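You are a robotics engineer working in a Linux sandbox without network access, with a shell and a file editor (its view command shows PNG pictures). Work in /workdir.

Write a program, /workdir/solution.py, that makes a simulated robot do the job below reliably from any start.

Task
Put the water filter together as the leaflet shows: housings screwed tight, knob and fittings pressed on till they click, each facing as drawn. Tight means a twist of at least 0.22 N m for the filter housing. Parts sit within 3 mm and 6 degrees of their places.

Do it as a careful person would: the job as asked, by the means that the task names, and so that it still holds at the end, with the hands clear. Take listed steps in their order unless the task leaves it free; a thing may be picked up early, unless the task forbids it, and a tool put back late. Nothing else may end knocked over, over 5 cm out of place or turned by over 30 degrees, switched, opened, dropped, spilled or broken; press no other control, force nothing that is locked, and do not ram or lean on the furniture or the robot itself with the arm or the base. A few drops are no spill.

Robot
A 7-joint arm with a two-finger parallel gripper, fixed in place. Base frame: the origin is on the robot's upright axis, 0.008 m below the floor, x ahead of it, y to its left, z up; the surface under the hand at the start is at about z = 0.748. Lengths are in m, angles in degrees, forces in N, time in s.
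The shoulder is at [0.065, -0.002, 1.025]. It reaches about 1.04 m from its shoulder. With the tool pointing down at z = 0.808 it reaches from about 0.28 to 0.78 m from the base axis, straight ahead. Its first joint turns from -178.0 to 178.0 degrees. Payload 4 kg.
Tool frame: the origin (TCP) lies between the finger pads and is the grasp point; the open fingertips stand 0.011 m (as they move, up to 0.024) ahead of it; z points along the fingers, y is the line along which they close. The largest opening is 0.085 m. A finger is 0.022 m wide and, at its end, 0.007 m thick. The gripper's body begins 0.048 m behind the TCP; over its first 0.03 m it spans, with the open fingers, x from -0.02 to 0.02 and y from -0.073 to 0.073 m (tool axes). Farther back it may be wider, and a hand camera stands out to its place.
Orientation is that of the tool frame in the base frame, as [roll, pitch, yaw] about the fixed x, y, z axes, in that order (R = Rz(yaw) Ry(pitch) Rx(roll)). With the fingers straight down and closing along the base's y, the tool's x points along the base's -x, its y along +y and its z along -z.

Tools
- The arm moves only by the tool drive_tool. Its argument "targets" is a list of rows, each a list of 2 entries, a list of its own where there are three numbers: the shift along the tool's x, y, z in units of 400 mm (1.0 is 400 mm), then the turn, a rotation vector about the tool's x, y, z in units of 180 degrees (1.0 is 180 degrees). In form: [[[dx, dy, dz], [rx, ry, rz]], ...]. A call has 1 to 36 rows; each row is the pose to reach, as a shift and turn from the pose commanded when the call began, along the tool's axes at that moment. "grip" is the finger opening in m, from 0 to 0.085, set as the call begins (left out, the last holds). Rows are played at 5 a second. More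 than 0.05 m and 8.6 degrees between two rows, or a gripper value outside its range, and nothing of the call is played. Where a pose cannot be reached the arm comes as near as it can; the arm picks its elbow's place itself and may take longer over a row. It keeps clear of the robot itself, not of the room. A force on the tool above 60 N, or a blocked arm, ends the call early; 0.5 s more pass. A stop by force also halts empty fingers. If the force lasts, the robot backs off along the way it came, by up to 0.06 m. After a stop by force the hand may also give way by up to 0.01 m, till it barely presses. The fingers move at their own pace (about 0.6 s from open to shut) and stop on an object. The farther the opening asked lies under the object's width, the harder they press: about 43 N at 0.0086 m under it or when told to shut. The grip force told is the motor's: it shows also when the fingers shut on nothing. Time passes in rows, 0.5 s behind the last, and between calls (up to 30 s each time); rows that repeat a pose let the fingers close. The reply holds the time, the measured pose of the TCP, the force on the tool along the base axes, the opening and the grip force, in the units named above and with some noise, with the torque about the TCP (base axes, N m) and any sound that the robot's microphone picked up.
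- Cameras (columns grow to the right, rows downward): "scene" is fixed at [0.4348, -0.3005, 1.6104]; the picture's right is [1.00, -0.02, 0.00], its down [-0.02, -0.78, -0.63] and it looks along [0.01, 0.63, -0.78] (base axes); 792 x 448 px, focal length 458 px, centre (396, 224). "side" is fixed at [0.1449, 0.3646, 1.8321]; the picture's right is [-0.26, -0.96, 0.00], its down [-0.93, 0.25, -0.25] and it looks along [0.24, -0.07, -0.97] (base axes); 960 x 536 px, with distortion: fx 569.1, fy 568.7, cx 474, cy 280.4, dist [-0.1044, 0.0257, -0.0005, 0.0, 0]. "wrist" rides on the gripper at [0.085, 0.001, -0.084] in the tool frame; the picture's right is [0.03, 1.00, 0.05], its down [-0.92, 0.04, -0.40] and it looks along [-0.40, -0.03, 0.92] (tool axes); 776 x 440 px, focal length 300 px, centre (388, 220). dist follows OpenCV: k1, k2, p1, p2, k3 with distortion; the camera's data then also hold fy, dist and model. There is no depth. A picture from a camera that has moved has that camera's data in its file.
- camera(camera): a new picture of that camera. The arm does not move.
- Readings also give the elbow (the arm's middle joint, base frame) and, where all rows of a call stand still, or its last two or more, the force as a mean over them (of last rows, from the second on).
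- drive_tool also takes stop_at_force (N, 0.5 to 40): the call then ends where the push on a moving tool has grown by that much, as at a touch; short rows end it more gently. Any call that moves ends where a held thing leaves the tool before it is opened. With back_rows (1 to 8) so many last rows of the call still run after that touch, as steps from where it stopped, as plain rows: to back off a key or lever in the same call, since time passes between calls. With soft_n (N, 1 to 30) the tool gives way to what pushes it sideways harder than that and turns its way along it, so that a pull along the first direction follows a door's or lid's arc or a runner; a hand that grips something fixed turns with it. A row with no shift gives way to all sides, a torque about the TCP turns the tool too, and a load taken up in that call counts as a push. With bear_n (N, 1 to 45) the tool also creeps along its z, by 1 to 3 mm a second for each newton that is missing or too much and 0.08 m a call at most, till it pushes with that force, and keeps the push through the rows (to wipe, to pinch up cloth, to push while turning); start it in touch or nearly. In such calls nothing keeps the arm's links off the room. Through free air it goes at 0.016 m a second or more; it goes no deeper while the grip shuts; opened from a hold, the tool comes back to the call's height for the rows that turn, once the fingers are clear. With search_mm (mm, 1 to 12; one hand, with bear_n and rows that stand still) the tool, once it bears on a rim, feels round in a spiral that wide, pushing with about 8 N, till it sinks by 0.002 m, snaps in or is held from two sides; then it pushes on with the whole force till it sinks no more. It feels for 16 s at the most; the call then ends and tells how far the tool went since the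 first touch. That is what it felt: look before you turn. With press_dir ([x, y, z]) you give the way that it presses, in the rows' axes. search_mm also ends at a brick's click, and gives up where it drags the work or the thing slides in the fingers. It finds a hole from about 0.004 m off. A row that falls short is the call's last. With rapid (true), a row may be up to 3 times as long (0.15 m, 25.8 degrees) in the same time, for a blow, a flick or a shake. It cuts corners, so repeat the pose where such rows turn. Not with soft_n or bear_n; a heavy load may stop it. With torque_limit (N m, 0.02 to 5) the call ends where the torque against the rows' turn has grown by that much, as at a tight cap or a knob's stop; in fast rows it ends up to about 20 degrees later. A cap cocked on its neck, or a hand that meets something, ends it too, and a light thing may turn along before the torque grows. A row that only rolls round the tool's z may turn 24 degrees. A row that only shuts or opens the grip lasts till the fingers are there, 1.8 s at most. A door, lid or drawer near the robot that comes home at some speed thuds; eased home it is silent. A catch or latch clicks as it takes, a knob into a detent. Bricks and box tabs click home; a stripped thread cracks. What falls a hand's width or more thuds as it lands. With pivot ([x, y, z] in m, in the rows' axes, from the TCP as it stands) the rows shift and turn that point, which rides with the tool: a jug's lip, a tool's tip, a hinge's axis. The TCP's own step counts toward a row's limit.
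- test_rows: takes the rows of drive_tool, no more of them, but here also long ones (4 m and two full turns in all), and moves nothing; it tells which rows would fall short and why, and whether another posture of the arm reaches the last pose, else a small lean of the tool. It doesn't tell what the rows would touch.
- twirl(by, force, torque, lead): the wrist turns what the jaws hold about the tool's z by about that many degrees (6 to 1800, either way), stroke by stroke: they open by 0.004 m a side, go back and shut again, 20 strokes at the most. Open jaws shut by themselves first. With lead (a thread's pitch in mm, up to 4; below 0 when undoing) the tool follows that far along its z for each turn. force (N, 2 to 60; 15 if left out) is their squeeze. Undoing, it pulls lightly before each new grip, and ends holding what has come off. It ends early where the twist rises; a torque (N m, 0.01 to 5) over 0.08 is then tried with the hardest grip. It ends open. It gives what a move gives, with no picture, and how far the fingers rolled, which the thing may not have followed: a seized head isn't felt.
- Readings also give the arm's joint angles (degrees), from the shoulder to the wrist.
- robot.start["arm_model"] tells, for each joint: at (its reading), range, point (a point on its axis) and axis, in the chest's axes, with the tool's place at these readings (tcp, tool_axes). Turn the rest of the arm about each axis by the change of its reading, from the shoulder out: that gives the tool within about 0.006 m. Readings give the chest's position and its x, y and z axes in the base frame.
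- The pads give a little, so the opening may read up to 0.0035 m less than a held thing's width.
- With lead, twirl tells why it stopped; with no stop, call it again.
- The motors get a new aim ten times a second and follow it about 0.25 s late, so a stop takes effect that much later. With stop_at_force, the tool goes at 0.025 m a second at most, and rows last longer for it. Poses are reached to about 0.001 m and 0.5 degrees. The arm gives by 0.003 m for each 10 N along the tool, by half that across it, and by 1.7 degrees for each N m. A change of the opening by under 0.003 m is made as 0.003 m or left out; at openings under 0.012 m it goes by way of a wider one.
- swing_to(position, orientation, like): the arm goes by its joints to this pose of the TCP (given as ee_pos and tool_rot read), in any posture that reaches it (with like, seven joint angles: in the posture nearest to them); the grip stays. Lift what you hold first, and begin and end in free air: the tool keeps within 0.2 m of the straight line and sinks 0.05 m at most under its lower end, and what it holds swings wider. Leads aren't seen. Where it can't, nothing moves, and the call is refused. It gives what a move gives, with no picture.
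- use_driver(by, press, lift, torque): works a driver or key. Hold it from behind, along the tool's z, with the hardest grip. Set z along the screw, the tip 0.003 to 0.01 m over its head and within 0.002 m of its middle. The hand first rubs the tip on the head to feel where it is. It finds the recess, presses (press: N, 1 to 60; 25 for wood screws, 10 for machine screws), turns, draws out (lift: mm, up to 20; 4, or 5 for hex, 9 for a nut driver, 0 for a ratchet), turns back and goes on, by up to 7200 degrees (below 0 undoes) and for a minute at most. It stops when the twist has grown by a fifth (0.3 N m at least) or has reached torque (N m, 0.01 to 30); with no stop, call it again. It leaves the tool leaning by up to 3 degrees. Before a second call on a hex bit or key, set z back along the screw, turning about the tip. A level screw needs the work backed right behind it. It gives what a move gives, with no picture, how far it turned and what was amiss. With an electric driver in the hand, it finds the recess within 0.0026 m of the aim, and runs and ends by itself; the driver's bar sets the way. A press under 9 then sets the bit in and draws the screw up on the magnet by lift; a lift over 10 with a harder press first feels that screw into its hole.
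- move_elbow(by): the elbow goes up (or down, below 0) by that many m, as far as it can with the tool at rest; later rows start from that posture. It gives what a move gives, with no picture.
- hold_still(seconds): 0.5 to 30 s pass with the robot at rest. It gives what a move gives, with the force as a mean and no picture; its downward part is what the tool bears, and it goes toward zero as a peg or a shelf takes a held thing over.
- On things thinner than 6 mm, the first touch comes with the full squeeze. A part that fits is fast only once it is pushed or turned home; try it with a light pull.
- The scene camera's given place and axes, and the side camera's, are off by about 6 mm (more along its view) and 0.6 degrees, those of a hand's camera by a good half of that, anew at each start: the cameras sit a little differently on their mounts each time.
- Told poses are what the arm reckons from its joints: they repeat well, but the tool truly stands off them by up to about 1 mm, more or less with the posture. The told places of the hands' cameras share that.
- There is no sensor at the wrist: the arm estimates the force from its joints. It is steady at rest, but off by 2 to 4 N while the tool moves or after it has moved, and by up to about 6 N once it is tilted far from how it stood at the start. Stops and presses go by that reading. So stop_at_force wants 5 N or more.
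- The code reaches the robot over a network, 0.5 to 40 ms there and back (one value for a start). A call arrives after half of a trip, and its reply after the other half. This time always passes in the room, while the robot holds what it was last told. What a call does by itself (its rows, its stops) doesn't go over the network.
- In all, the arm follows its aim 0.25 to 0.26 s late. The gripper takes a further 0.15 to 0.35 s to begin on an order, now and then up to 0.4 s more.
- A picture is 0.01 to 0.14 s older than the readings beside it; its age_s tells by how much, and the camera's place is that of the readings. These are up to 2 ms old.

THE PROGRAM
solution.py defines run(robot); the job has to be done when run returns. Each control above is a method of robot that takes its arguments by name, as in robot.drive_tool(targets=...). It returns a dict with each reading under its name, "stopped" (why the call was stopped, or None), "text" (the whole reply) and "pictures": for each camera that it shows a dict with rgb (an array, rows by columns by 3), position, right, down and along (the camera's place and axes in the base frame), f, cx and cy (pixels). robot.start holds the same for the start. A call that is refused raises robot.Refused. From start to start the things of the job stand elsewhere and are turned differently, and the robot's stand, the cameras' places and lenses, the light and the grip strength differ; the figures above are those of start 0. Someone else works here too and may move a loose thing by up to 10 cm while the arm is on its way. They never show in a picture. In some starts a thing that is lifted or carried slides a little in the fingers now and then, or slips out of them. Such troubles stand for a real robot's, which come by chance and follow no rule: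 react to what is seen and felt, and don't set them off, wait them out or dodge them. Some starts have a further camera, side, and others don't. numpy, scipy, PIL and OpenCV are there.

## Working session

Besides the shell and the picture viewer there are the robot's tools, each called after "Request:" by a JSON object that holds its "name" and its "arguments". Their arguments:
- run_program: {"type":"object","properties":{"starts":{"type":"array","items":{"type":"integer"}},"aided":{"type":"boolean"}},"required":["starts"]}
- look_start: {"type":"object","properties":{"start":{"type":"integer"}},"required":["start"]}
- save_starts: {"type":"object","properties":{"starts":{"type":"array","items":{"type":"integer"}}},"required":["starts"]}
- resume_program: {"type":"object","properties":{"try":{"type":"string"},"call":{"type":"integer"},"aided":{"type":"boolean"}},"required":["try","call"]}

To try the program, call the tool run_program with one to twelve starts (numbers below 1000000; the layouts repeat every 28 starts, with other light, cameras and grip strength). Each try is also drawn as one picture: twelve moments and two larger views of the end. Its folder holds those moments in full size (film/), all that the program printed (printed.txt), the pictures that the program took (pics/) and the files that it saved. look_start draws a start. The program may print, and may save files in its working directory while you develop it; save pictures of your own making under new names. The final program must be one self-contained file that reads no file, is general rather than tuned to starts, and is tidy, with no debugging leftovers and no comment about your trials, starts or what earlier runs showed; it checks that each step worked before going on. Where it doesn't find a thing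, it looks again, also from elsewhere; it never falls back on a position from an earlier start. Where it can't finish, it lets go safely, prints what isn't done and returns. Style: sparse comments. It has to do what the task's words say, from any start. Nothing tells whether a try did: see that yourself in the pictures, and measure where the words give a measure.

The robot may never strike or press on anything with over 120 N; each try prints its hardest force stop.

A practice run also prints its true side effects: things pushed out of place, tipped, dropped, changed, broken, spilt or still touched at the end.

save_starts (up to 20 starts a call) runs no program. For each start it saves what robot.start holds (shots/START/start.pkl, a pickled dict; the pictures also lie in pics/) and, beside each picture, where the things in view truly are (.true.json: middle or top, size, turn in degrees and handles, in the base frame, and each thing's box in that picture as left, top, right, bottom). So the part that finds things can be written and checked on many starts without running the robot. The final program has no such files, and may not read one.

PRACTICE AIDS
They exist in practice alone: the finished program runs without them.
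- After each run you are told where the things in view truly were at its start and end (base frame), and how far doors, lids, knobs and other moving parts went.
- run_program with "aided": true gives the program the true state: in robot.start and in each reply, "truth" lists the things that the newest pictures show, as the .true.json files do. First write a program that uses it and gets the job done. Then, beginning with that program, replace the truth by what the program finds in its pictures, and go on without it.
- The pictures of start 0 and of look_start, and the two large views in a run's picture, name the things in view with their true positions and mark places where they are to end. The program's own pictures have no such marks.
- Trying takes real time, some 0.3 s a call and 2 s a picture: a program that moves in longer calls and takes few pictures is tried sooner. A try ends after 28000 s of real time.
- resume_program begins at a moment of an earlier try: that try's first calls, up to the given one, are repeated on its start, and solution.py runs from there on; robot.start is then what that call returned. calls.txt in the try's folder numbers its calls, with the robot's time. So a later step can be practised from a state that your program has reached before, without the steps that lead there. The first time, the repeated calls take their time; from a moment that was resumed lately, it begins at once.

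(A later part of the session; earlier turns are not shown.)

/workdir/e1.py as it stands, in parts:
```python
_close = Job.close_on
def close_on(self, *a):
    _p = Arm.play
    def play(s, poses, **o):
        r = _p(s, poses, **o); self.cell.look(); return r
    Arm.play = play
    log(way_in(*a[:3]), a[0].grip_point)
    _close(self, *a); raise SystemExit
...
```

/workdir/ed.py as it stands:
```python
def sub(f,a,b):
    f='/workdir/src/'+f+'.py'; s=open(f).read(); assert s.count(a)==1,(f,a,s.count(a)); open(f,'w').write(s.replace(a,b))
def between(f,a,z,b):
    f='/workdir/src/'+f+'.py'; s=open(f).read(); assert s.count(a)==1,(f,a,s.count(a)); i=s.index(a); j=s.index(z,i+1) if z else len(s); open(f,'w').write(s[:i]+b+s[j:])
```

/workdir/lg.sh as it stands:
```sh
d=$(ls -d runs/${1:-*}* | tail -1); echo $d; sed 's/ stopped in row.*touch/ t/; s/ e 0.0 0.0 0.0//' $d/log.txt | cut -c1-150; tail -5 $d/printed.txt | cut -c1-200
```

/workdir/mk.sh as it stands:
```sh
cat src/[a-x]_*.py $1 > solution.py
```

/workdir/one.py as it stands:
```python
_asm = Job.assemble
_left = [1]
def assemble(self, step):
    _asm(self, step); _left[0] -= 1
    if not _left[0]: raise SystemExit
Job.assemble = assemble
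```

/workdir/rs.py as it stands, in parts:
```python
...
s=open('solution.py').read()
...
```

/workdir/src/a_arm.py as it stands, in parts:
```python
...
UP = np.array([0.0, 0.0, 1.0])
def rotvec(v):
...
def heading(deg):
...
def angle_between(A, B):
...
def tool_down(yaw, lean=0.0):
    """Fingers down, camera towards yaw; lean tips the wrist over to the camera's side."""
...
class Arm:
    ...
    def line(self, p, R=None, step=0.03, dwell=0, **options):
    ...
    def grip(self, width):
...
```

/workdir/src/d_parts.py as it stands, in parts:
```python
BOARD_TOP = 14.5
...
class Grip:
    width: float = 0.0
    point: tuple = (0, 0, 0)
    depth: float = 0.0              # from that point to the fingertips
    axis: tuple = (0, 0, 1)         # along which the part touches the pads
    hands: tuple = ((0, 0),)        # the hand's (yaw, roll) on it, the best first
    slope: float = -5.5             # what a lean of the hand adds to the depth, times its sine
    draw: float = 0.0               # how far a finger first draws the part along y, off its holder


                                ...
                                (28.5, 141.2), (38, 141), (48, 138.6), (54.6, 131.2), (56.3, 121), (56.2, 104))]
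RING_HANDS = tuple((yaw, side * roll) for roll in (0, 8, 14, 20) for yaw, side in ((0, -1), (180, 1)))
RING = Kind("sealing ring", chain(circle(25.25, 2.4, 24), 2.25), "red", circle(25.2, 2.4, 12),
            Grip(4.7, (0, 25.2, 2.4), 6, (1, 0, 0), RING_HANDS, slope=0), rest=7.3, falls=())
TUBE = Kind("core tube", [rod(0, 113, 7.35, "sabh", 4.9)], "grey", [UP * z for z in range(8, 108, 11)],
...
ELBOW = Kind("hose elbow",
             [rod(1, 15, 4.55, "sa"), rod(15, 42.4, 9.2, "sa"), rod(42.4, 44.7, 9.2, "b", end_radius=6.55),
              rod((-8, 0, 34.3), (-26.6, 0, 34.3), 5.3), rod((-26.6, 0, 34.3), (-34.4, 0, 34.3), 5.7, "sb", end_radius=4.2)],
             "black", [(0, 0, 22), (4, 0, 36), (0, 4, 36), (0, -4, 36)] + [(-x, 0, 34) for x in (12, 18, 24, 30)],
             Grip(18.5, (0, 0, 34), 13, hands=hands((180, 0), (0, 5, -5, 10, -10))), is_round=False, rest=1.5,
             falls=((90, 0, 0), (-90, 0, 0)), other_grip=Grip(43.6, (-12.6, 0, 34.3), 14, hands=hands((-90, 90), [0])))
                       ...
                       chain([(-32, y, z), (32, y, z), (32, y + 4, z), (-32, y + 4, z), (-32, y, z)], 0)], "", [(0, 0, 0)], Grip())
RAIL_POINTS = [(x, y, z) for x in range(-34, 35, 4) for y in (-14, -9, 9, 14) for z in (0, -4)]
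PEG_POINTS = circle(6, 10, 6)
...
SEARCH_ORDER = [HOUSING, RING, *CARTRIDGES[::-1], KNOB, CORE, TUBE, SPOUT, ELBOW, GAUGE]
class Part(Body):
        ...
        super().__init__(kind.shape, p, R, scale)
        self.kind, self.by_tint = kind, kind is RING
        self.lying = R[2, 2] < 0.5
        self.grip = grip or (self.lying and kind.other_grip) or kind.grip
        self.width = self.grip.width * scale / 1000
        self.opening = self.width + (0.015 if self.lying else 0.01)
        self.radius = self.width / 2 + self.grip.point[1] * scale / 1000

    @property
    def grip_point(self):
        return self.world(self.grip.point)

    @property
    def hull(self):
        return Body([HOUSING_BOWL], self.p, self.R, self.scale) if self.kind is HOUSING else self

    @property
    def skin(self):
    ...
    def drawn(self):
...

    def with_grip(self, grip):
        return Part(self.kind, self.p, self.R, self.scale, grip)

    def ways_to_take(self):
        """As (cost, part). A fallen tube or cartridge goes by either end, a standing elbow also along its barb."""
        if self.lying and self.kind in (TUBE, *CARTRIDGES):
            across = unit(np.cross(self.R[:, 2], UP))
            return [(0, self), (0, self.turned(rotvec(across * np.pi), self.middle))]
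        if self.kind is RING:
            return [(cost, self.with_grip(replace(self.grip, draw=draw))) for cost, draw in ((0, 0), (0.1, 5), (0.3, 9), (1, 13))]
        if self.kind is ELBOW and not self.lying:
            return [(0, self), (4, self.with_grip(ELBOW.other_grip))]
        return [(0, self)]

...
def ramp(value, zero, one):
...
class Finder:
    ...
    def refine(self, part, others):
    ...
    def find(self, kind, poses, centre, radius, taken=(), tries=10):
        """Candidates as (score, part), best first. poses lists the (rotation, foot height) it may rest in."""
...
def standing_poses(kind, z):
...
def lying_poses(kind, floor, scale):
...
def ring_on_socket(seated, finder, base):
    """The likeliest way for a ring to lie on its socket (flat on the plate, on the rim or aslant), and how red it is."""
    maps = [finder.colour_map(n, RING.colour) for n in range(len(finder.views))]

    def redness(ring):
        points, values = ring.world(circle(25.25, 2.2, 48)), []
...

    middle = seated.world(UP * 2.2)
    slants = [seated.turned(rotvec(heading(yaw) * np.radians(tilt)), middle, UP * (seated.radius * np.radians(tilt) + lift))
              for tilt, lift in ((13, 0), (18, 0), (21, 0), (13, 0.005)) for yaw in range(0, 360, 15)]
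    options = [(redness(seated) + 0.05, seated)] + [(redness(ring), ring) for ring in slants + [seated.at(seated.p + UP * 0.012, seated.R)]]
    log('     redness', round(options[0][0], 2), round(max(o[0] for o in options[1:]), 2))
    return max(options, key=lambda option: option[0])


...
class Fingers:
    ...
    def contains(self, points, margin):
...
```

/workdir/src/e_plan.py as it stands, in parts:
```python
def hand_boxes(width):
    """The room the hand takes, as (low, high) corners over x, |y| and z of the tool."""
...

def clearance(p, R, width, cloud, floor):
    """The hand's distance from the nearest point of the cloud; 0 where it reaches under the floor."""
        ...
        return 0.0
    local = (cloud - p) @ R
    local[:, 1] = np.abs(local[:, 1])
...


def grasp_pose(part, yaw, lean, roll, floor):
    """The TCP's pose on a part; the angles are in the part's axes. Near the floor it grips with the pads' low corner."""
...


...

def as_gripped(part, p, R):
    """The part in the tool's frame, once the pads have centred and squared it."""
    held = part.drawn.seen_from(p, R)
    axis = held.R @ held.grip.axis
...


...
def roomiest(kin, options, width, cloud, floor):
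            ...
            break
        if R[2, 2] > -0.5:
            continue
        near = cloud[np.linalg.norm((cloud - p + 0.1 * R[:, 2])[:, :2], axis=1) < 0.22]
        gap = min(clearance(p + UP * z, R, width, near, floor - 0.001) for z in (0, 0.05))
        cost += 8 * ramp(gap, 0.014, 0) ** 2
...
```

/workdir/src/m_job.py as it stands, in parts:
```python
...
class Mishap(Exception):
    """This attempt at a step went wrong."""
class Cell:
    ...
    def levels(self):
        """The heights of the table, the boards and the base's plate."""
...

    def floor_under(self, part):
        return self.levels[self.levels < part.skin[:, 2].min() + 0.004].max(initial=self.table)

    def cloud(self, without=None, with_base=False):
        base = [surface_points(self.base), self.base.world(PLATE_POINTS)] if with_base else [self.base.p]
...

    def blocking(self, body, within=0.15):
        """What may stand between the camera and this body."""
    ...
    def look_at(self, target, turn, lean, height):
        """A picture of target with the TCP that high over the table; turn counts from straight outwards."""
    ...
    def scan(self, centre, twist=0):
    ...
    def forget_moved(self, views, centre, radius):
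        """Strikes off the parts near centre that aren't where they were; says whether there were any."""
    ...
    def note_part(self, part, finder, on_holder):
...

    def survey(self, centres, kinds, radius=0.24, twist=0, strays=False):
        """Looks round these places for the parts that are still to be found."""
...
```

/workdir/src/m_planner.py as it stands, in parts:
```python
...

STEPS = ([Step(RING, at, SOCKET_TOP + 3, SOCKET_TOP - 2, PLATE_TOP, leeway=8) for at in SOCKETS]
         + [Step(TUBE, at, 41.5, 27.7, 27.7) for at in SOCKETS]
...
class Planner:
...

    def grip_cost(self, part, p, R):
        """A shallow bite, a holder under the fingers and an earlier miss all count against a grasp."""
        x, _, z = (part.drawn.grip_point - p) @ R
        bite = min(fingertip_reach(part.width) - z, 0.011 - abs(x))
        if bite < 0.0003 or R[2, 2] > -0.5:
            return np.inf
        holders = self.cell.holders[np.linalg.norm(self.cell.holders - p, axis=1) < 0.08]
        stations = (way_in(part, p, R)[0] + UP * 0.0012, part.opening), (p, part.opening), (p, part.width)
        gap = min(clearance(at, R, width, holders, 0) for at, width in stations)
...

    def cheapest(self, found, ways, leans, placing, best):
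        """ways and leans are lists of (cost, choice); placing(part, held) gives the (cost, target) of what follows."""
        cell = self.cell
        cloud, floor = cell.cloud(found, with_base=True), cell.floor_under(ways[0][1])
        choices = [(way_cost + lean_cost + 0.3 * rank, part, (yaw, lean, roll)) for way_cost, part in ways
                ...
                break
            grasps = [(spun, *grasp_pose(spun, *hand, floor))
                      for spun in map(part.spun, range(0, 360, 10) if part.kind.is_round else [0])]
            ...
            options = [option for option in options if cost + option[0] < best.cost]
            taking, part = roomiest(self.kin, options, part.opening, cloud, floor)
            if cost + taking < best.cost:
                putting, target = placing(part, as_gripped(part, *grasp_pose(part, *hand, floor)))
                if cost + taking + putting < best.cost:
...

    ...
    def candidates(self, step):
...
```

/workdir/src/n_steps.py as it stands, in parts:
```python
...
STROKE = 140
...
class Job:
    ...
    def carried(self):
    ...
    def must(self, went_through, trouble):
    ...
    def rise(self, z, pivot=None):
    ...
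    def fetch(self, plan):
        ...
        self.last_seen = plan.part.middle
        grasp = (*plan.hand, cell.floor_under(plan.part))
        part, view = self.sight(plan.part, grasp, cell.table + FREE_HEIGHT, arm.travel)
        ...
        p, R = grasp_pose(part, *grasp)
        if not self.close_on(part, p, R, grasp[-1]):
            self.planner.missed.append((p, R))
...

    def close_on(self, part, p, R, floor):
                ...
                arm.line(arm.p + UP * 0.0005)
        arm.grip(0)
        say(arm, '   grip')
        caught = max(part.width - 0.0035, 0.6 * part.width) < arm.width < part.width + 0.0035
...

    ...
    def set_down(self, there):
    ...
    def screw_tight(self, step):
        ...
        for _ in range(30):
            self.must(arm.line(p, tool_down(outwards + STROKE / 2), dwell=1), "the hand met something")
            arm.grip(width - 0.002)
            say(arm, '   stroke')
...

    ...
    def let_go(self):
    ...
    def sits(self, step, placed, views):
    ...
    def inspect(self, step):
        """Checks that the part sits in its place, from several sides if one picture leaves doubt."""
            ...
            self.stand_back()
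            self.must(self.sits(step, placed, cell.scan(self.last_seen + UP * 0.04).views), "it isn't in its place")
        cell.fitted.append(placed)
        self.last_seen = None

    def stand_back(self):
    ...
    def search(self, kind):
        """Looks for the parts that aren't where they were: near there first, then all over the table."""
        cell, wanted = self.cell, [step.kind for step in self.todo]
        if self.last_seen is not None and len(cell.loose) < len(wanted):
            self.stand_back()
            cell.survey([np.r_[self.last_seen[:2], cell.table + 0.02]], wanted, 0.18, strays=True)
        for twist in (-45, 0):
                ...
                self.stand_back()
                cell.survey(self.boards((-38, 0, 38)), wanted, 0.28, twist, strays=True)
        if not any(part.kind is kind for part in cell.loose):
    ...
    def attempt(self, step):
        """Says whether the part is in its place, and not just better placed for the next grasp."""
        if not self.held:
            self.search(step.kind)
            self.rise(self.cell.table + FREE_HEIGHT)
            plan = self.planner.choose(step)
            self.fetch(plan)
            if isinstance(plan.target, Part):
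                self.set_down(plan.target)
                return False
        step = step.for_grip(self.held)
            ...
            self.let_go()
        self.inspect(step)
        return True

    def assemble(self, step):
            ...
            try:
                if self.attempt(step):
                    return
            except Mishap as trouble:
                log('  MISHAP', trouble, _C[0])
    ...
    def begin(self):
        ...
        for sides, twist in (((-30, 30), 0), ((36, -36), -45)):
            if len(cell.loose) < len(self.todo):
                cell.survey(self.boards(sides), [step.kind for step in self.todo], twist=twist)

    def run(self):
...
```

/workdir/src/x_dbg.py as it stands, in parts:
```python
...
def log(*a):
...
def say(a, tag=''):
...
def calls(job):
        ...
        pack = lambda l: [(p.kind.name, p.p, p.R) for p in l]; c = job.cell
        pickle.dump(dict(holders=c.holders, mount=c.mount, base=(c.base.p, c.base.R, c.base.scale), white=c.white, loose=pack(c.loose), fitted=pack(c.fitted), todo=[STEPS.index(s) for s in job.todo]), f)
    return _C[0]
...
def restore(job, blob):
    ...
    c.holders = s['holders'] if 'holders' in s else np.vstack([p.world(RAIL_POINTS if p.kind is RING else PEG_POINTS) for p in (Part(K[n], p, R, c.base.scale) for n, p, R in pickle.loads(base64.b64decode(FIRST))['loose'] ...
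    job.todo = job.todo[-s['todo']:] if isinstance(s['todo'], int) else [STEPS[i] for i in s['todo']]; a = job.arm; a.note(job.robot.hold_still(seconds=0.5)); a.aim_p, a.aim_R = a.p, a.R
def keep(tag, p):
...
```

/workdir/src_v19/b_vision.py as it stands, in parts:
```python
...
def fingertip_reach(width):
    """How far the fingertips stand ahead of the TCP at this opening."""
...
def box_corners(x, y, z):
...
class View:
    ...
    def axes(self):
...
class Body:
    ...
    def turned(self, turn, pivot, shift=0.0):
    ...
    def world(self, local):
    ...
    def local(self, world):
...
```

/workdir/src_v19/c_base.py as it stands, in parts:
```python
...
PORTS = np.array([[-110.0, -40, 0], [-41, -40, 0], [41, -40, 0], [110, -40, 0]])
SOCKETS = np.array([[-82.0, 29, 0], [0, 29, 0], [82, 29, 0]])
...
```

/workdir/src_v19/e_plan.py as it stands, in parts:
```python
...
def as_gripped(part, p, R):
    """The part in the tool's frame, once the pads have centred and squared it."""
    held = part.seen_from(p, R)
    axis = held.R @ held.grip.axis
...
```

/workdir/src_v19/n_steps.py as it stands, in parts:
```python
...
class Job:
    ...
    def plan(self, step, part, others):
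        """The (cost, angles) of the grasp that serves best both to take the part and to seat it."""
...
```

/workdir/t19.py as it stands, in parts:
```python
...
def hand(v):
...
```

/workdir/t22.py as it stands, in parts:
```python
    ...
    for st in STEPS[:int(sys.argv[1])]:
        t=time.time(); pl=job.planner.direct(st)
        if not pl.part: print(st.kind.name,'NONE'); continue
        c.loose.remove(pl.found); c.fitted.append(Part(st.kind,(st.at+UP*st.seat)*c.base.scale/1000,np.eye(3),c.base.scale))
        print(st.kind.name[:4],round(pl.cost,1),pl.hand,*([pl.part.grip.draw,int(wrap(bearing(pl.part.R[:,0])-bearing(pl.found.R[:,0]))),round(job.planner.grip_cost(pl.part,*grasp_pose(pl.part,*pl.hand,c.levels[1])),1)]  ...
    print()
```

```bash
cd /workdir && for d in runs/025*; do echo $d; grep -E "plan|grip e|touch|MISHAP|held|down|push|gone" $d/log.txt | sed 's/(0, 25.2, 2.4)//; s/ F .* w / w /; s/ stopped in row.*touch/ t/; s/  */ /g' | cut -c1-60 | tr '\n' ';' | sed 's/ plan/\nplan/g'; echo; done; python rs.py 019_start93 164 one.py
```

```text
runs/025_start102

plan 0.72 (0, 0, 0) 5 0 (283,691,765.0 y132 t0.5) 240; grip e -0.5 -0.2 0.0 w 6.1 44.4; held 0.2,-0.4,0.9/-1.7,-0.0,-0.0 0.87; held -0.4,0.1,0.2/-0.7,0.1,0.0 0.84; down [0. 0.] 41.2 e 0.2 0.5 1.6 w 6.1 44.1; ring push 16.5 e 1.1 -0.5 3.5 w 42.2 1.5; ring push 14.6 e 0.0 0.0 0.0 w 50.2 0.4 t; ring push 16.5 e -0.1 0.1 3.5 w 40.7 0.3; ring push 4.5 e -0.3 -0.8 -0.5 w 50.9 0.0;
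plan 3.5 (180, 16, 8) 9 30 (227,748,765.4 y162 t0.3) 130; grip e -0.1 0.4 0.2 w 6.5 45.0; held -1.0,0.7,-2.1/8.1,2.5,-2.4 0.85; held 0.1,-0.1,0.1/0.2,-0.0,-0.1 0.72; down [0. 0.] 43.2 e 0.6 0.4 2.2 w 6.5 44.2; ring push 19.5 e 0.1 0.4 6.5 w 41.4 2.6; ring push 4.8 e 0.3 -0.5 -0.2 w 50.2 0.0;
plan 5.24 (0, 32, -8) 9 149 (168,820,765.8 y-77 t0.8) 270; grip e 1.4 0.5 0.3 w 4.2 41.8; held 2.1,0.5,-1.0/-6.9,4.5,4.3 0.93; held 0.5,-0.4,-0.9/0.3,-0.1,-0.2 0.89; down [0. 0.] 41.6 e 0.5 0.4 0.4 w 4.2 41.4;
runs/025_start106

plan 1.23 (0, 0, 0) 13 0 (225,717,753.0 y136 t0.6) 240; grip e 0.4 0.1 -0.2 w 6.1 40.8; held -0.6,-0.7,1.5/-2.1,0.4,-0.0 0.75; held -0.8,0.2,0.5/-0.3,-1.4,0.0 0.75; down [0. 0.] 40.2 e -0.1 0.6 0.2 w 6.1 40.2; ring push 20.3 e 0.0 0.0 0.0 w 38.8 0.1 t; ring push 18.2 e 0.0 0.0 0.0 w 47.5 0.7 t; ring push 17.1 e -0.7 1.3 4.1 w 38.8 1.7; ring push 11.4 e -0.1 0.5 6.4 w 48.3 1.8; ring push 14.5 e -0.1 -0.1 1.5 w 39.1 0.2; ring push 9.6 e -0.3 0.9 4.6 w 49.0 8.3; ring push 14.5 e -0.7 -0.3 1.5 w 38.8 0.1; ring push 5.2 e -0.3 -0.3 0.2 w 46.7 0.1;
plan 2.18 (0, -8, 0) 9 -9 (167,771,753.3 y126 t0.3) 240; grip e 0.6 0.0 -0.8 w 6.1 40.6; held -1.1,-0.5,2.1/-2.0,1.8,-0.2 0.71; held -0.6,0.1,0.4/-1.0,-0.2,-0.1 0.72; held 0.1,0.4,0.4/-0.2,-0.0,-0.0 0.72; down [0. 0.] 41.6 e -0.4 1.0 0.6 w 6.1 40.3; ring push 15.1 e 0.1 -0.5 2.1 w 38.8 0.7; ring push 10.2 e -0.2 0.8 5.2 w 48.6 7.8; ring push 14.6 e 0.8 0.0 1.6 w 38.4 0.3; ring push 5.4 e 0.4 0.0 0.4 w 47.1 0.0;
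plan 3.61 (0, -16, -8) 9 -10 (105,832,753.4 y125 t0.5) 240; grip e -0.4 -0.5 -0.0 w 3.4 37.0; held -2.2,0.6,-1.5/-7.5,-1.8,-2.4 0.55; held -0.8,-0.3,-0.2/-1.6,-1.5,-0.5 0.5; down [0. 0.] 41.0 e -0.3 0.5 -0.0 w 3.4 37.4;
runs/025_start90

plan 0.79 (0, 0, 0) 9 0 (194,724,758.1 y144 t0.3) 240; grip e 0.3 0.0 0.5 w 5.9 37.1; held -0.1,-1.0,-0.1/-0.4,0.2,-0.0 0.81; held -0.2,-0.1,0.1/-0.5,0.5,-0.0 0.76; down [0. 0.] 43.3 e 0.0 0.0 0.0 w 5.9 37.6 t; ring push 17.1 e -0.6 0.5 4.1 w 41.6 1.2; ring push 5.2 e -0.4 0.8 0.2 w 50.5 0.0;
plan 1.92 (0, -8, 0) 9 -29 (120,770,758.3 y114 t0.1) 240; grip e 0.3 -0.4 0.1 w 6.3 38.0; held -1.5,-0.7,0.6/-1.4,0.5,-0.2 0.78; held -0.4,-0.4,0.4/-0.3,-0.3,-0.0 0.77; down [0. 0.] 42.4 e 0.0 0.0 0.0 w 6.3 37.3 t; ring push 17.5 e 0.1 0.5 4.5 w 41.6 0.9; ring push 5.4 e -0.1 0.2 0.4 w 49.5 0.0;
plan 4.11 (0, -16, -14) 9 30 (51,822,758.5 y173 t0.7) 300; grip e 0.2 -0.2 -0.6 w 4.3 35.5; held 0.5,1.1,-3.5/-12.4,-3.8,-3.9 0.4; held -1.6,0.5,0.5/-2.3,-3.4,-0.8 0.54; held -0.3,0.1,1.4/-1.1,-1.5,-0.4 0.64; held -0.7,0.3,0.3/-0.9,-0.6,-0.4 0.64; down [0. 0.] 39.9 e -0.1 0.4 -1.0 w 4.3 35.6; ring push 19.2 e 0.0 0.0 0.0 w 41.3 0.3 t; ring push 13.8 e 0.0 0.0 0.0 w 47.9 27.9 t;
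runs/025_start91

plan 2.95 (0, -8, 0) 13 -9 (388,700,763.5 y135 t0.2) 240; grip e 0.4 0.7 3.3 w 0.0 34.6; MISHAP the grip missed it 49;
plan 1.42 (180, 0, 8) 9 170 (384,692,764.6 y169 t1.4) 60; grip e 0.3 -0.1 -0.1 w 6.4 42.4; held 0.2,0.2,-0.8/6.3,2.7,-0.2 0.73; held -0.4,0.1,0.4/0.4,-0.7,0.0 0.69; down [0. 0.] 41.7 e 0.1 -0.0 1.3 w 6.0 42.7; ring push 15.6 e 0.4 0.1 2.6 w 38.8 2.3; ring push 4.8 e 0.1 0.1 -0.2 w 47.6 0.1;
plan 3.01 (0, 0, -20) 9 -29 (249,783,764.5 y116 t0.8) 210; grip e -0.6 -1.2 -1.6 w 5.2 41.9; held 4.8,1.7,-1.0/-16.6,14.3,0.6 0.8; held -0.0,0.1,0.0/0.1,0.2,-0.0 0.62; down [0. 0.] 39.5 e 0.2 0.1 -0.2 w 4.3 40.1;
plan 3.99 (0, 0, -8) 9 0 (325,740,763.8 y145 t0.5) 230; grip e 0.2 0.3 -0.9 w 6.0 42.0; held -0.5,-0.6,-2.4/-6.1,0.1,0.0 0.8; held -0.1,-0.1,0.6/-0.2,-0.3,-0.0 0.72; down [0. 0.] 43.2 e -0.1 1.2 2.8 w 6.0 42.0; MISHAP it missed its socket 152;
plan 8.66 (0, 0, 0) 0 -50 (474,318,776.8 y-50 t5.9) 260; touch 10.8 e 0.0 0.0 0.0 w 14.8 0.1 t; MISHAP the grip missed it 172;
plan 9.13 (0, 0, 0) 0 -79 (474,318,771.0 y-79 t0.5) 190; MISHAP it isn't where it was 188;
plan 9.6 (0, 0, 0) 0 -80 (474,318,770.7 y-80 t0.3) 200; MISHAP it isn't where it was 235;
plan 9.61 (0, 0, 0) 0 30 (474,318,770.6 y30 t0.2) 200; MISHAP it isn't where it was 282;
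plan 9.49 (0, 0, 0) 0 -80 (474,318,770.7 y-80 t0.3) 200; MISHAP it isn't where it was 330;
plan 10.36 (0, 0, 0) 0 30 (474,318,770.2 y30 t0.4) 200; MISHAP it isn't where it was 378;
plan 9.55 (0, 0, 0) 0 -80 (474,318,770.7 y-80 t0.8) 190; MISHAP it isn't where it was 427;
plan 9.76 (0, 0, 0) 0 -80 (474,318,770.2 y-80 t0.9) 200; MISHAP it isn't where it was 475;
plan 9.11 (180, 0, 0) 0 -140 (474,318,771.2 y-140 t1.7) 160; MISHAP it isn't where it was 490;
```

Request:
{"name": "resume_program", "arguments": {"try": "019_start93", "call": 164}}

```text
start 93: the program ran to its end; ended at 290 s after 23 calls; force stops 0; side effects: none; picture: runs/026_start93/film.png
truly, at the start (base frame, m): filter base middle [0.364, 0.407, 0.763], turned -50.0 degrees; sealing ring middle [0.221, 0.799, 0.766], turned 56.0 degrees; core tube middle [0.114, 0.738, 0.816], turned -76.0 degrees; white sediment cartridge middle [0.147, 0.59, 0.81], turned -152.0 degrees; sealing ring middle [0.272, 0.738, 0.766], turned -163.0 degrees; core tube middle [0.162, 0.648, 0.816], turned -35.0 degrees; black carbon cartridge middle [0.083, 0.661, 0.81], turned 71.0 degrees; sealing ring middle [0.335, 0.675, 0.766], turned -140.0 degrees; core tube middle [0.245, 0.591, 0.816], turned 106.0 degrees; orange ceramic cartridge middle [0.176, 0.543, 0.81], turned 131.0 degrees; valve core middle [0.625, 0.188, 0.776], turned 123.0 degrees; filter housing middle [0.491, 0.197, 0.818], turned -101.0 degrees; filter housing middle [0.541, 0.137, 0.818], turned 2.0 degrees; filter housing middle [0.589, 0.047, 0.818], turned 40.0 degrees; hose elbow middle [0.684, 0.31, 0.781], turned -57.0 degrees; pressure gauge middle [0.608, 0.263, 0.793], turned -57.0 degrees
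truly, at the end (base frame, m): filter base middle [0.364, 0.407, 0.763], turned -50.0 degrees; sealing ring middle [0.444, 0.36, 0.772], turned 166.0 degrees; core tube middle [0.443, 0.36, 0.83], turned 27.0 degrees; white sediment cartridge middle [0.147, 0.59, 0.81], turned -152.0 degrees; sealing ring middle [0.33, 0.493, 0.772], turned -118.0 degrees; core tube middle [0.387, 0.427, 0.83], turned 124.0 degrees; black carbon cartridge middle [0.083, 0.661, 0.81], turned 71.0 degrees; sealing ring middle [0.387, 0.426, 0.772], turned -80.0 degrees; core tube middle [0.33, 0.494, 0.83], turned -84.0 degrees; orange ceramic cartridge middle [0.176, 0.543, 0.81], turned 131.0 degrees; valve core middle [0.625, 0.188, 0.776], turned 123.0 degrees; filter housing middle [0.491, 0.197, 0.818], turned -101.0 degrees; filter housing middle [0.541, 0.137, 0.818], turned 2.0 degrees; filter housing middle [0.589, 0.047, 0.818], turned 40.0 degrees; hose elbow middle [0.684, 0.31, 0.781], turned -57.0 degrees; pressure gauge middle [0.608, 0.263, 0.793], turned -57.0 degrees
```

```bash
cd /workdir && sh lg.sh | tail -n +12
```

```text
   down [0. 0.] 28.0 e 0.2 0.7 1.4 F -2.0 -0.6 2.3 w 15.1 50.1
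   base 5 [-0.3 -0.3] -0.1 0.83 [-22.1 141.1]
   check 5 -0.0,0.8,0.6/-0.1,-0.0,-0.0 0.88
```

```bash
cd /workdir && cat > e2.py <<'E'
from ed import *
sub('d_parts','''    draw: float = 0.0               # how far a finger first draws the part along y, off its holder
''','')
sub('d_parts','6, (1, 0, 0), RING_HANDS, slope=0)','3.6, (1, 0, 0), RING_HANDS, slope=0)')
sub('d_parts','for roll in (0, 8, 14, 20)','for roll in (10, 0, 16, 22)')
sub('d_parts','for y in (-14, -9, 9, 14) for z in (0, -4)]','for y in (-13.5, -9.5, 9.5, 13.5) for z in (-0.5, -4)]')
between('d_parts','        if self.kind is RING:\n            return [(cost','        if self.kind is ELBOW and not','')
between('d_parts','    @property\n    def drawn','    def with_grip','')
between('e_plan','def grasp_pose','def as_gripped','''def grasp_pose(part, yaw, lean, roll, floor, holders):
    """The TCP's pose on a part; the angles are in the part's axes.

    The fingertips stay over the floor and the holders' points, and then grip more with their low corner."""
    R = part.R @ tool_down(yaw, lean) @ rotvec([np.radians(roll), 0, 0])
    reach, back = fingertip_reach(part.width), part.opening / 2 + 0.0075
    p = part.grip_point - R[:, 2] * (reach - (part.grip.depth + part.grip.slope * abs(np.sin(np.radians(lean)))) / 1000)
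    corner = p + R @ [-np.copysign(0.011, R[2, 0]), 0, reach]
    lifts = max(0.0, floor + 0.0003 - corner[2] + abs(R[2, 1]) * back) + np.arange(0, 0.012, 0.0004)[:, None]
    share = 0.75 * ramp(lifts, 0, 0.004) * ramp(abs(R[2, 0]), 0.03, 0.2)
    places = p + UP * lifts + share * (part.grip_point - corner) * [1, 1, 0]
    x, y, z = ((holders[:, None] - places) @ R).T
    blocked = ((np.abs(x) < 0.012) & (np.abs(y) > part.width / 2) & (np.abs(y) < back + 0.001) & (z < reach)).any(1)
    return places[-1 if blocked.all() else blocked.argmin()], R


''')
sub('e_plan','part.drawn.seen_from','part.seen_from')
between('m_job','    def floor_under','    def cloud','''    def ground(self, part):
        """The level that a part is on, and the holders' points round it."""
        floor = self.levels[self.levels < part.skin[:, 2].min() + 0.004].max(initial=self.table)
        return floor, self.holders[np.linalg.norm(self.holders - part.middle, axis=1) < 0.1]

''')
between('m_planner','    def grip_cost','    def cheapest','''    def grip_cost(self, part, p, R):
        """A shallow bite and an earlier miss count against a grasp."""
        x, _, z = (part.grip_point - p) @ R
        bite = min(fingertip_reach(part.width) - z, 0.011 - abs(x))
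        misses = sum(np.linalg.norm(p - at) < 0.008 and angle_between(R, rot) < 12 for at, rot in self.missed)
        return 10 * ramp(bite, min(part.grip.depth, 6) / 1000, 0) ** 2 + 3 * misses if bite > 0.0003 else np.inf

''')
sub('m_planner','cloud, floor = cell.cloud(found, with_base=True), cell.floor_under(ways[0][1])','cloud, ground = cell.cloud(found, with_base=True), cell.ground(ways[0][1])')
sub('m_planner','grasp_pose(spun, *hand, floor)','grasp_pose(spun, *hand, *ground)')
sub('m_planner','grasp_pose(part, *hand, floor)','grasp_pose(part, *hand, *ground)')
sub('m_planner','part.opening, cloud, floor)','part.opening, cloud, ground[0])')
sub('m_planner','leeway=8) for at in SOCKETS]','leeway=5) for at in SOCKETS]')
sub('n_steps','(*plan.hand, cell.floor_under(plan.part))','(*plan.hand, *cell.ground(plan.part))')
sub('n_steps','self.close_on(part, p, R, grasp[-1])','self.close_on(part, p, R)')
between('n_steps','    def close_on',"        arm.grip(0)\n        say(arm, '   grip')",'''    def close_on(self, part, p, R):
        """Goes down to the grasp and shuts the fingers; says whether they hold the part."""
        arm = self.arm
        if part.kind is RING and hand_bottom(p, R, part.opening) < self.cell.ground(part)[0] + 0.0006:
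            p = p - UP * 0.001      # a ring this low is only caught with the fingertips on the floor
        if not arm.line(p + UP * 0.025, R, stop_at_force=10):
            return False
        if not arm.line(p, stop_at_force=8):
            say(arm, '   touch %.1f' % (1000 * (arm.p[2] - p[2])))
            if arm.p[2] > p[2] + 0.0025:
                return False
            arm.line(arm.p + UP * 0.0005)
''')
between('e_plan','def clearance','    local = (cloud','''def hand_bottom(p, R, width):
    corners = np.vstack([box_corners(*box.T) for box in hand_boxes(width)])
    return p[2] + min((corners @ R[2]).min(), (corners * [1, -1, 1] @ R[2]).min())


def clearance(p, R, width, cloud):
    """The hand's distance from the nearest point of the cloud."""
    boxes = hand_boxes(width)
''')
sub('e_plan','        if R[2, 2] > -0.5:\n','        if R[2, 2] > -0.5 or hand_bottom(p, R, width) < floor - 0.001:\n')
sub('e_plan','width, near, floor - 0.001)','width, near)')

between('d_parts','    slants = [seated.turned',"    log('     redness'",'''    caught = [seated.turned(rotvec(heading(yaw) * np.radians(tilt)), middle, UP * (seated.radius * np.radians(tilt) + lift / 1000))
              for tilt, lift in ((13, 0), (18, 0), (21, 0), (13, 5), (7, 3), (7, 7), (7, 11), (0, 6), (0, 9), (0, 12))
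              for yaw in (range(0, 360, 15) if tilt else [0])]
    options = [(redness(seated) + 0.05, seated)] + [(redness(ring), ring) for ring in caught]
''')
between('m_job','    def survey',None,'''    def survey(self, centres, steps, radius=0.24, twist=0, strays=False):
        """Looks round these places for the parts that the steps still lack."""
        base, finders = self.base, [(self.scan(centre, twist), centre) for centre in centres]
        for finder, centre in finders:
            self.forget_moved(finder.views, centre, 0.16)
        for kind in SEARCH_ORDER:
            its_steps = [step for step in steps if step.kind is kind]
            wanted = len(its_steps) - sum(part.kind is kind for part in self.loose)
            if wanted <= 0:
                continue
            poses, hits = standing_poses(kind, base.world(UP * (BOARD_TOP + kind.rest))[2]), []
            taken = [(part.p, part.radius + 0.003) for part in self.loose + self.mounted]
            if strays:
                poses += [pose for z in self.levels for pose in standing_poses(kind, z) + lying_poses(kind, z, base.scale)]
                taken += [(port, 0.018) for port in base.world(PORTS)]
                step = its_steps[0]
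                in_seat = [pose for z in np.arange(step.seat, step.mouth + 1, 3) for pose in standing_poses(kind, base.world(UP * z)[2])]
                hits += [(*hit, finder) for finder, _ in finders for hit in finder.find(kind, in_seat, base.world(step.at), 0.006)]
            else:
                taken += [(base.world([x, 0, 0]), 0.09) for x in (-85, 0, 85)]
            hits += [(*hit, finder) for finder, centre in finders for hit in finder.find(kind, poses, centre, radius, taken)]
            hits = [(*finder.refine(part, self.blocking(part)), finder)
                    for _, part, finder in sorted(hits, key=lambda hit: -hit[0])[:wanted + 3]]
            log(' ', kind.name, [round(hit[0], 2) for hit in hits], finders[-1][0].views[-1].tag)
            for score, part, finder in sorted(hits, key=lambda hit: -hit[0]):
                if wanted and score > 0.12 and not any(part.overlaps(other) for other in self.loose):
                    self.note_part(part, finder, not strays)
                    wanted -= 1
''')
sub('d_parts','''    def with_grip''','''    def overlaps(self, other):
        return np.linalg.norm(self.middle - other.middle) < 0.015 or other.hull.contains(self.skin, 1).mean() > 0.25

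    def with_grip''')
sub('n_steps','cell, wanted = self.cell, [step.kind for step in self.todo]','cell = self.cell')
sub('n_steps','< len(wanted):\n            self.stand_back()\n            cell.survey([np.r_[self.last_seen[:2], cell.table + 0.02]], wanted','< len(self.todo):\n            self.stand_back()\n            cell.survey([np.r_[self.last_seen[:2], cell.table + 0.02]], self.todo')
sub('n_steps','38)), wanted,','38)), self.todo,')
sub('n_steps','[step.kind for step in self.todo], twist=twist','self.todo, twist=twist')
sub('n_steps','''            self.search(step.kind)
''','''            self.search(step.kind)
            for ring in self.planner.candidates(step) if step.kind is RING else []:
                if np.linalg.norm((self.cell.base.local(ring.p) - step.at)[:2]) < 4:
                    self.cell.loose.remove(ring)
                    self.cell.look_at(ring.p, 0, 0, 0.12)
                    return True
''')
sub('n_steps','''        self.inspect(step)
        return True
''','''        return True
''')
sub('n_steps','''                if self.attempt(step):
                    return
''','''                if self.attempt(step):
                    return self.inspect(step)
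''')
sub('n_steps','''            self.must(self.sits(step, placed, cell.scan(self.last_seen + UP * 0.04).views), "it isn't in its place")
''','''            if not self.sits(step, placed, cell.scan(self.last_seen + UP * 0.04).views):
                self.must(step.finish in ("screw", "click"), "it isn't in its place")
                print(f"The {step.kind.name} is fast, but the pictures don't show it true in its place.")
''')
sub('n_steps','''            self.must(arm.line(p, tool_down(outwards + STROKE / 2), dwell=1), "the hand met something")
''','''            if not arm.line(p, tool_down(outwards + STROKE / 2), dwell=1):
                break
''')
E
python e2.py; sed -i 's/pl.part.grip.draw,//; s/c.levels\[1\])/*c.ground(pl.part))/' t22.py; python t22.py 3 019_start88 025_start102 025_start90 025_start91 019_start93 025_start106
cat > fz.py <<'E'
_carry = Job.carry
_dropped = set()
def carry(self, step):
    key = (step.kind.name, tuple(step.at))
    rng = np.random.default_rng([SEED, len(self.todo), int(self.cell.base.p[0] * 1000)])
    if key not in _dropped and rng.random() < PROB.get(step.kind.name[-4:], PROB['']):
        _dropped.add(key); a = self.arm; h = rng.uniform(*HEIGHT)
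        self.rise(a.p[2] + h, self.carried.p)
        self.last_seen = self.carried.p
        a.play([(a.aim_p + UP * 0.005 * k + heading(rng.uniform(0, 360)) * 0.002, a.aim_R) for k in (1, 2, 3)], grip=self.held.width + 0.012)
        log('  DROP', round(h, 3), _C[0])
        self.let_go(); self.robot.hold_still(seconds=1.0); calls(self)
        raise Mishap('dropped')
    _dropped.add(key)
    _carry(self, step)
Job.carry = carry
_asm0 = Job.assemble
def assemble(self, step):
    try: _asm0(self, step)
    except Failure as f:
        log('  FAILURE', f, _C[0]); print('FAILURE', f)
        if self.held:
            with suppress(Mishap): self.set_down(self.taken_from)
        mine = [p for p in self.cell.loose if p.kind is step.kind]
        if len(mine) >= sum(s.kind is step.kind for s in self.todo): self.cell.loose.remove(mine[-1])
        self.last_seen = None
Job.assemble = assemble
SEED = 0; PROB = {'': 1.0}; HEIGHT = (0.03, 0.13)
E
sed -i "s/dict(holders=c.holders,/dict(last=job.last_seen, holders=c.holders,/; s/    job.todo = job.todo\[/    job.last_seen = s.get('last'); job.todo = job.todo[/" src/x_dbg.py
python rs.py 019_start93 164 fz.py one.py "_left[0]=4"
```

```text
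seal 0.2 (0, 0, -10) -9 0.0 0s; seal 0.6 (180, 0, 10) 39 0.0 1s; seal 2.6 (0, -8, -10) 0 0.0 2s; 
seal 1.1 (180, 0, 10) 39 0.5 1s; seal 2.8 (180, 0, 10) 40 0.1 3s; seal 4.7 (0, -8, -16) 39 1.3 5s; 
seal 0.3 (0, 0, -10) 0 0.0 0s; seal 0.9 (0, 0, -10) -19 0.0 1s; seal 3.8 (180, 0, 16) 40 0.1 3s; 
seal 0.4 (0, 0, -10) 0 0.1 0s; seal 0.8 (0, 0, -10) 10 0.1 0s; seal 2.6 (0, 0, -22) -29 0.0 2s; 
seal 0.3 (0, 0, -10) 0 0.0 0s; seal 0.3 (0, 0, -10) -39 0.0 0s; seal 1.6 (180, 0, 10) 39 0.0 1s; 
seal 0.7 (0, 0, -10) 0 0.5 1s; seal 0.8 (0, 0, -10) 29 0.5 0s; seal 2.3 (0, 0, -16) 30 0.5 2s; 
```

Request:
{"name": "resume_program", "arguments": {"try": "019_start93", "call": 164}}

```text
start 93: the program crashed; ended at 259 s after 2 calls; force stops 0; side effects: none; picture: runs/027_start93/film.png
truly, at the start (base frame, m): filter base middle [0.364, 0.407, 0.763], turned -50.0 degrees; sealing ring middle [0.221, 0.799, 0.766], turned 56.0 degrees; core tube middle [0.114, 0.738, 0.816], turned -76.0 degrees; white sediment cartridge middle [0.147, 0.59, 0.81], turned -152.0 degrees; sealing ring middle [0.272, 0.738, 0.766], turned -163.0 degrees; core tube middle [0.162, 0.648, 0.816], turned -35.0 degrees; black carbon cartridge middle [0.083, 0.661, 0.81], turned 71.0 degrees; sealing ring middle [0.335, 0.675, 0.766], turned -140.0 degrees; core tube middle [0.245, 0.591, 0.816], turned 106.0 degrees; orange ceramic cartridge middle [0.176, 0.543, 0.81], turned 131.0 degrees; valve core middle [0.625, 0.188, 0.776], turned 123.0 degrees; filter housing middle [0.491, 0.197, 0.818], turned -101.0 degrees; filter housing middle [0.541, 0.137, 0.818], turned 2.0 degrees; filter housing middle [0.589, 0.047, 0.818], turned 40.0 degrees; hose elbow middle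 [0.684, 0.31, 0.781], turned -57.0 degrees; pressure gauge middle [0.608, 0.263, 0.793], turned -57.0 degrees
truly, at the end (base frame, m): filter base middle [0.364, 0.407, 0.763], turned -50.0 degrees; sealing ring middle [0.444, 0.36, 0.772], turned 166.0 degrees; core tube middle [0.114, 0.738, 0.816], turned -76.0 degrees; white sediment cartridge middle [0.147, 0.59, 0.81], turned -152.0 degrees; sealing ring middle [0.33, 0.493, 0.772], turned -118.0 degrees; core tube middle [0.387, 0.427, 0.83], turned 124.0 degrees; black carbon cartridge middle [0.083, 0.661, 0.81], turned 71.0 degrees; sealing ring middle [0.387, 0.426, 0.772], turned -80.0 degrees; core tube middle [0.33, 0.494, 0.83], turned -84.0 degrees; orange ceramic cartridge middle [0.176, 0.543, 0.81], turned 131.0 degrees; valve core middle [0.625, 0.188, 0.776], turned 123.0 degrees; filter housing middle [0.491, 0.197, 0.818], turned -101.0 degrees; filter housing middle [0.541, 0.137, 0.818], turned 2.0 degrees; filter housing middle [0.589, 0.047, 0.818], turned 40.0 degrees; hose elbow middle [0.684, 0.31, 0.781], turned -57.0 degrees; pressure gauge middle [0.608, 0.263, 0.793], turned -57.0 degrees
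Traceback (most recent call last):
  File "solution.py", line 1792, in run
    _run(r)
    ~~~~^^^
  File "solution.py", line 1748, in run
    Job(robot).run()
    ~~~~~~~~~~~~~~^^
  File "solution.py", line 1736, in run
    self.assemble(step)
    ~~~~~~~~~~~~~^^^^^^
  File "solution.py", line 1846, in assemble
    _asm(self, step); _left[0] -= 1
    ~~~~^^^^^^^^^^^^
  File "solution.py", line 1833, in assemble
    try: _asm0(self, step)
         ~~~~~^^^^^^^^^^^^
  File "solution.py", line 1715, in assemble
    if self.attempt(step):
       ~~~~~~~~~~~~^^^^^^
  File "solution.py", line 1689, in attempt
    plan = self.planner.choose(step)
  File "solution.py", line 1297, in choose
    log('   plan', round(plan.cost, 2), plan.hand, plan.part.grip.point, plan.part.grip.draw, int(wrap(bearing(plan.part.R[:,0])-bearing(plan.found.R[:,0]))), show(plan.part), show(plan.target) if isinstance(plan.target, Part) else plan.target)
                                                                         ^^^^^^^^^^^^^^^^^^^
AttributeError: 'Grip' object has no attribute 'draw'
```

```bash
cd /workdir && cat > lg2.sh <<'E'
for d in $(ls -d runs/${1:-*}* | tail -${2:-1}); do echo $d; grep -vE "^   base|clutter|^ 0\.0|redness|^   stroke|^     [0-9]+ T|twist|rails|^lost|dial" $d/log.txt | sed -E 's/ stopped in row.*touch/ t/; s/ e [-0-9. ]*F [-0-9. ]*w/ w/; s/(held [^ ]* [^ ]*) .*/\1/; s/(look [0-9]*) [^ ]*/\1/; s/  */ /g' | cut -c1-110 | tr '\n' ';' | sed -E 's/;([a-z ]* [0-9.]* call)/\n\1/g'; echo; tail -1 $d/printed.txt | cut -c1-200; done
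E
sh lg2.sh
```

```text
runs/027_start93
core tube 257.7 call 165; direct 1.09;
AttributeError: 'Grip' object has no attribute 'draw'
```

```bash
cd /workdir && cat > e2.py <<'E'
from ed import *
sub('m_planner','plan.part.grip.draw, ','')
between('m_planner','    def grip_cost','    def cheapest','''    def grip_cost(self, part, p, R):
        """A shallow bite, a holder close by and an earlier miss count against a grasp."""
        x, _, z = (part.grip_point - p) @ R
        bite = min(fingertip_reach(part.width) - z, 0.011 - abs(x))
        if bite < 0.0003:
            return np.inf
        gap = np.linalg.norm(self.cell.holders - part.grip_point, axis=1).min(initial=1) if part.kind is RING else 1
        misses = sum(np.linalg.norm(p - at) < 0.008 and angle_between(R, rot) < 12 for at, rot in self.missed)
        return 10 * ramp(bite, min(part.grip.depth, 6) / 1000, 0) ** 2 + ramp(gap, 0.011, 0.004) + 3 * misses

''')
E
python e2.py; sed -i 's/planner.direct(st)/planner.choose(st)/' t22.py; python t22.py 4 019_start88 019_start93; python rs.py 019_start93 164 fz.py one.py "_left[0]=4"
```

```text
seal 0.2 (0, 0, -10) -9 0.0 0s; seal 1.2 (180, 0, 10) 39 0.5 1s; seal 2.6 (0, -8, -10) 0 0.0 2s; core 0.2 (0, 0, 0) 1s; 
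seal 0.3 (0, 0, -10) 0 0.0 0s; seal 0.6 (0, 0, -10) -29 0.2 0s; seal 1.9 (180, 0, 10) 29 0.2 1s; core 0.2 (0, 0, 0) 0s; 
```

Request:
{"name": "resume_program", "arguments": {"try": "019_start93", "call": 164}}

```text
start 93: the program ran to its end; ended at 597 s after 205 calls; force stops 0; side effects: none; picture: runs/028_start93/film.png
truly, at the start (base frame, m): filter base middle [0.364, 0.407, 0.763], turned -50.0 degrees; sealing ring middle [0.221, 0.799, 0.766], turned 56.0 degrees; core tube middle [0.114, 0.738, 0.816], turned -76.0 degrees; white sediment cartridge middle [0.147, 0.59, 0.81], turned -152.0 degrees; sealing ring middle [0.272, 0.738, 0.766], turned -163.0 degrees; core tube middle [0.162, 0.648, 0.816], turned -35.0 degrees; black carbon cartridge middle [0.083, 0.661, 0.81], turned 71.0 degrees; sealing ring middle [0.335, 0.675, 0.766], turned -140.0 degrees; core tube middle [0.245, 0.591, 0.816], turned 106.0 degrees; orange ceramic cartridge middle [0.176, 0.543, 0.81], turned 131.0 degrees; valve core middle [0.625, 0.188, 0.776], turned 123.0 degrees; filter housing middle [0.491, 0.197, 0.818], turned -101.0 degrees; filter housing middle [0.541, 0.137, 0.818], turned 2.0 degrees; filter housing middle [0.589, 0.047, 0.818], turned 40.0 degrees; hose elbow middle [0.684, 0.31, 0.781], turned -57.0 degrees; pressure gauge middle [0.608, 0.263, 0.793], turned -57.0 degrees
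truly, at the end (base frame, m): filter base middle [0.364, 0.407, 0.763], turned -50.0 degrees; sealing ring middle [0.444, 0.36, 0.772], turned 166.0 degrees; core tube middle [0.443, 0.36, 0.83], turned 64.0 degrees; white sediment cartridge middle [0.33, 0.493, 0.824], turned -65.0 degrees; sealing ring middle [0.33, 0.493, 0.772], turned -118.0 degrees; core tube middle [0.387, 0.427, 0.83], turned 122.0 degrees; black carbon cartridge middle [0.387, 0.426, 0.824], turned 155.0 degrees; sealing ring middle [0.387, 0.426, 0.772], turned -80.0 degrees; core tube middle [0.33, 0.493, 0.83], turned -84.0 degrees; orange ceramic cartridge middle [0.444, 0.36, 0.824], turned -77.0 degrees; valve core middle [0.625, 0.188, 0.776], turned 123.0 degrees; filter housing middle [0.491, 0.197, 0.818], turned -101.0 degrees; filter housing middle [0.541, 0.137, 0.818], turned 2.0 degrees; filter housing middle [0.589, 0.047, 0.818], turned 40.0 degrees; hose elbow middle [0.684, 0.31, 0.781], turned -57.0 degrees; pressure gauge middle [0.608, 0.263, 0.793], turned -57.0 degrees
core tube: dropped
white cartridge: dropped
black cartridge: dropped
orange cartridge: dropped
```

```bash
cd /workdir && sh lg2.sh
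```

```text
runs/028_start93
core tube 257.8 call 165; direct 1.09; plan 1.09 (0, -8, 0) (0, 0, 100) 90 (114,738,756.0 y90 t0.1) 240; look 1 0.84; look 2 0.87; grip w 15.1 49.7; HEARD heard: thud 177; DROP 0.082 177; MISHAP dropped 180; core tube [0.54, 0.15, 0.13, 0.12] 6; (111,736,754.9 y0 t0.1); direct 1.01; plan 1.01 (0, -8, 0) (0, 0, 100) 90 (111,736,754.9 y90 t0.1) 240; look 7 0.84; look 8 0.78; grip w 15.7 50.4; held -0.2,-0.1,-0.0/0.1,-0.0,0.0 0.74; held 0.5,-0.4,-0.0/0.1,0.0,0.0 0.71; down [0. 0.] 27.3 w 15.7 49.5; check 11 -0.2,0.3,0.9/0.3,-0.3,0.0 0.83
white cartridge 330.0 call 212; direct 0.82; plan 0.82 (0, 0, 0) (0, 0, 90) 89 (148,590,755.5 y89 t0.3) 230; look 12 0.94; look 13 0.9; grip w 37.2 49.4; HEARD heard: thud 223; DROP 0.065 223; MISHAP dropped 226; white cartridge [0.55, 0.32, 0.37, 0.29] 17; (147,590,755.7 y0 t0.2); direct 0.82; plan 0.82 (0, 0, 0) (0, 0, 90) 90 (147,590,755.7 y90 t0.2) 230; look 18 0.93; look 19 0.88; grip w 37.2 50.1; held 1.3,-0.1,0.1/0.1,0.6,-0.0 0.85; held -0.0,-0.2,0.0/0.1,-0.0,-0.0 0.88; down [0. 0.] 27.4 w 37.2 49.7; check 22 0.0,-0.4,0.9/0.1,-0.2,0.0 0.89; tube 0.89
black cartridge 405.4 call 258; direct 0.85; plan 0.85 (0, 0, 0) (0, 0, 90) 30 (83,661,755.8 y30 t0.0) 230; look 23 0.98; look 24 0.96; grip w 36.7 50.0; HEARD heard: thud 270; DROP 0.087 270; MISHAP dropped 273; black cartridge [0.7, 0.6, 0.16, 0.11] 28; (159,657,773.9 y142 t90.3); direct 0.62; plan 0.62 (0, 48, 0) (0, 0, 90) 0 (226,744,773.5 y141 t89.7) 270; look 29 0.95; look 30 0.93; grip w 37.5 50.3; held -1.6,0.4,0.8/-0.1,-0.6,0.1 0.84; held -0.3,-0.2,-0.1/-0.0,0.1,0.0 0.84; down [0. 0.] 29.7 w 37.5 49.6; check 33 0.6,-0.4,0.6/0.4,-0.6,-0.0 0.89; tube 0.75
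orange cartridge 489.4 call 306; direct 0.87; plan 0.87 (0, 0, 0) (0, 0, 90) 19 (176,543,755.0 y19 t0.0) 230; look 34 0.96; look 35 0.91; grip w 36.7 49.9; HEARD heard: thud 318; DROP 0.087 318; MISHAP dropped 321; orange cartridge [0.49, 0.07, 0.05, 0.03] 39; (176,547,754.9 y0 t0.1); direct 0.87; plan 0.87 (0, 0, 0) (0, 0, 90) 20 (176,547,754.9 y19 t0.1) 230; look 40 0.94; look 41 0.91; grip w 36.4 49.9; held 0.4,-0.3,0.2/0.2,0.0,0.0 0.91; held 0.1,0.0,0.0/-0.0,0.1,-0.0 0.86; down [0. 0.] 133.6 w 36.4 49.1 t; down [0.7 0. ] 46.5 w 36.4 48.6 t; slide 44 0.85 0.44; check 45 -0.0,0.8,3.0/-0.0,-0.3,0.0 0.8; tube 0.68; check 46 0.4,0.5,0.3/-0.1,0.2,0.0 0.83; tube 0.76;
orange cartridge: dropped
```

```bash
cd /workdir && sh mk.sh fz.py && echo "HEIGHT=(0.04,0.17)" >> solution.py && cat > rp.py <<'E'
import sys,glob,re
for d in sorted(glob.glob(f'runs/{sys.argv[1]}*')):
    out=[]
    for l in open(d+'/log.txt'):
        w=l.split()
        if not w: continue
        if l[0]!=' ' and ' call ' in l: out.append([l.split(' call')[0].split()[-2][:4]+'@'+w[-1]]); nd=0
        elif not out: continue
        elif w[0]=='DROP': out[-1].append('v')
        elif w[0]=='plan':
            t=float(re.findall(r' t([\d.]+)',l)[0]); hand=re.findall(r'\(.*?\)',l)
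            if t>6 or float(w[1])>4 or len(hand)>3: out[-1].append('[%s t%d %s%s]'%(w[1],t,hand[0].replace(' ','')[1:-1],' aside'*(len(hand)>3)))
        elif w[0] in('MISHAP','FAILURE') and w[1]!='dropped': out[-1].append('!'+' '.join(w[1:]).replace('it ','').replace('the ','')+'!'*(w[0]=='FAILURE'))
        elif w[0]=='gone': out[-1].append('gone:'+','.join(x[:7] for x in re.findall(r"\('([a-z ]+)'",l)))
        elif w[0]=='HEARD' and ('thud' not in l or len(sys.argv)>2): out[-1].append(' '.join(w[2:]))
        elif w[0]=='down':
            nd+=1
            if nd>2: out[-1]=[x for x in out[-1] if not re.fullmatch(r'd\d+',x)]+['d%d'%nd]
        elif w[:2]==['ring','push']: out[-1].append('p')
        elif w[0]=='grip' and out[-1][0][:4]=='ring' and float(w[w.index('w')+1])<5.5: out[-1].append('w'+w[w.index('w')+1])
        elif w[:2]==['on','top']: out[-1].append('top')
    print('##',d[5:],'; '.join(' '.join(o) for o in out if o[1:] not in ([],['v'])))
    print('  ',[l.strip()[:110] for l in open(d+'/printed.txt') if l[:3] in('The','Sto') or 'Error' in l])
E
```

```text
(no output)
```

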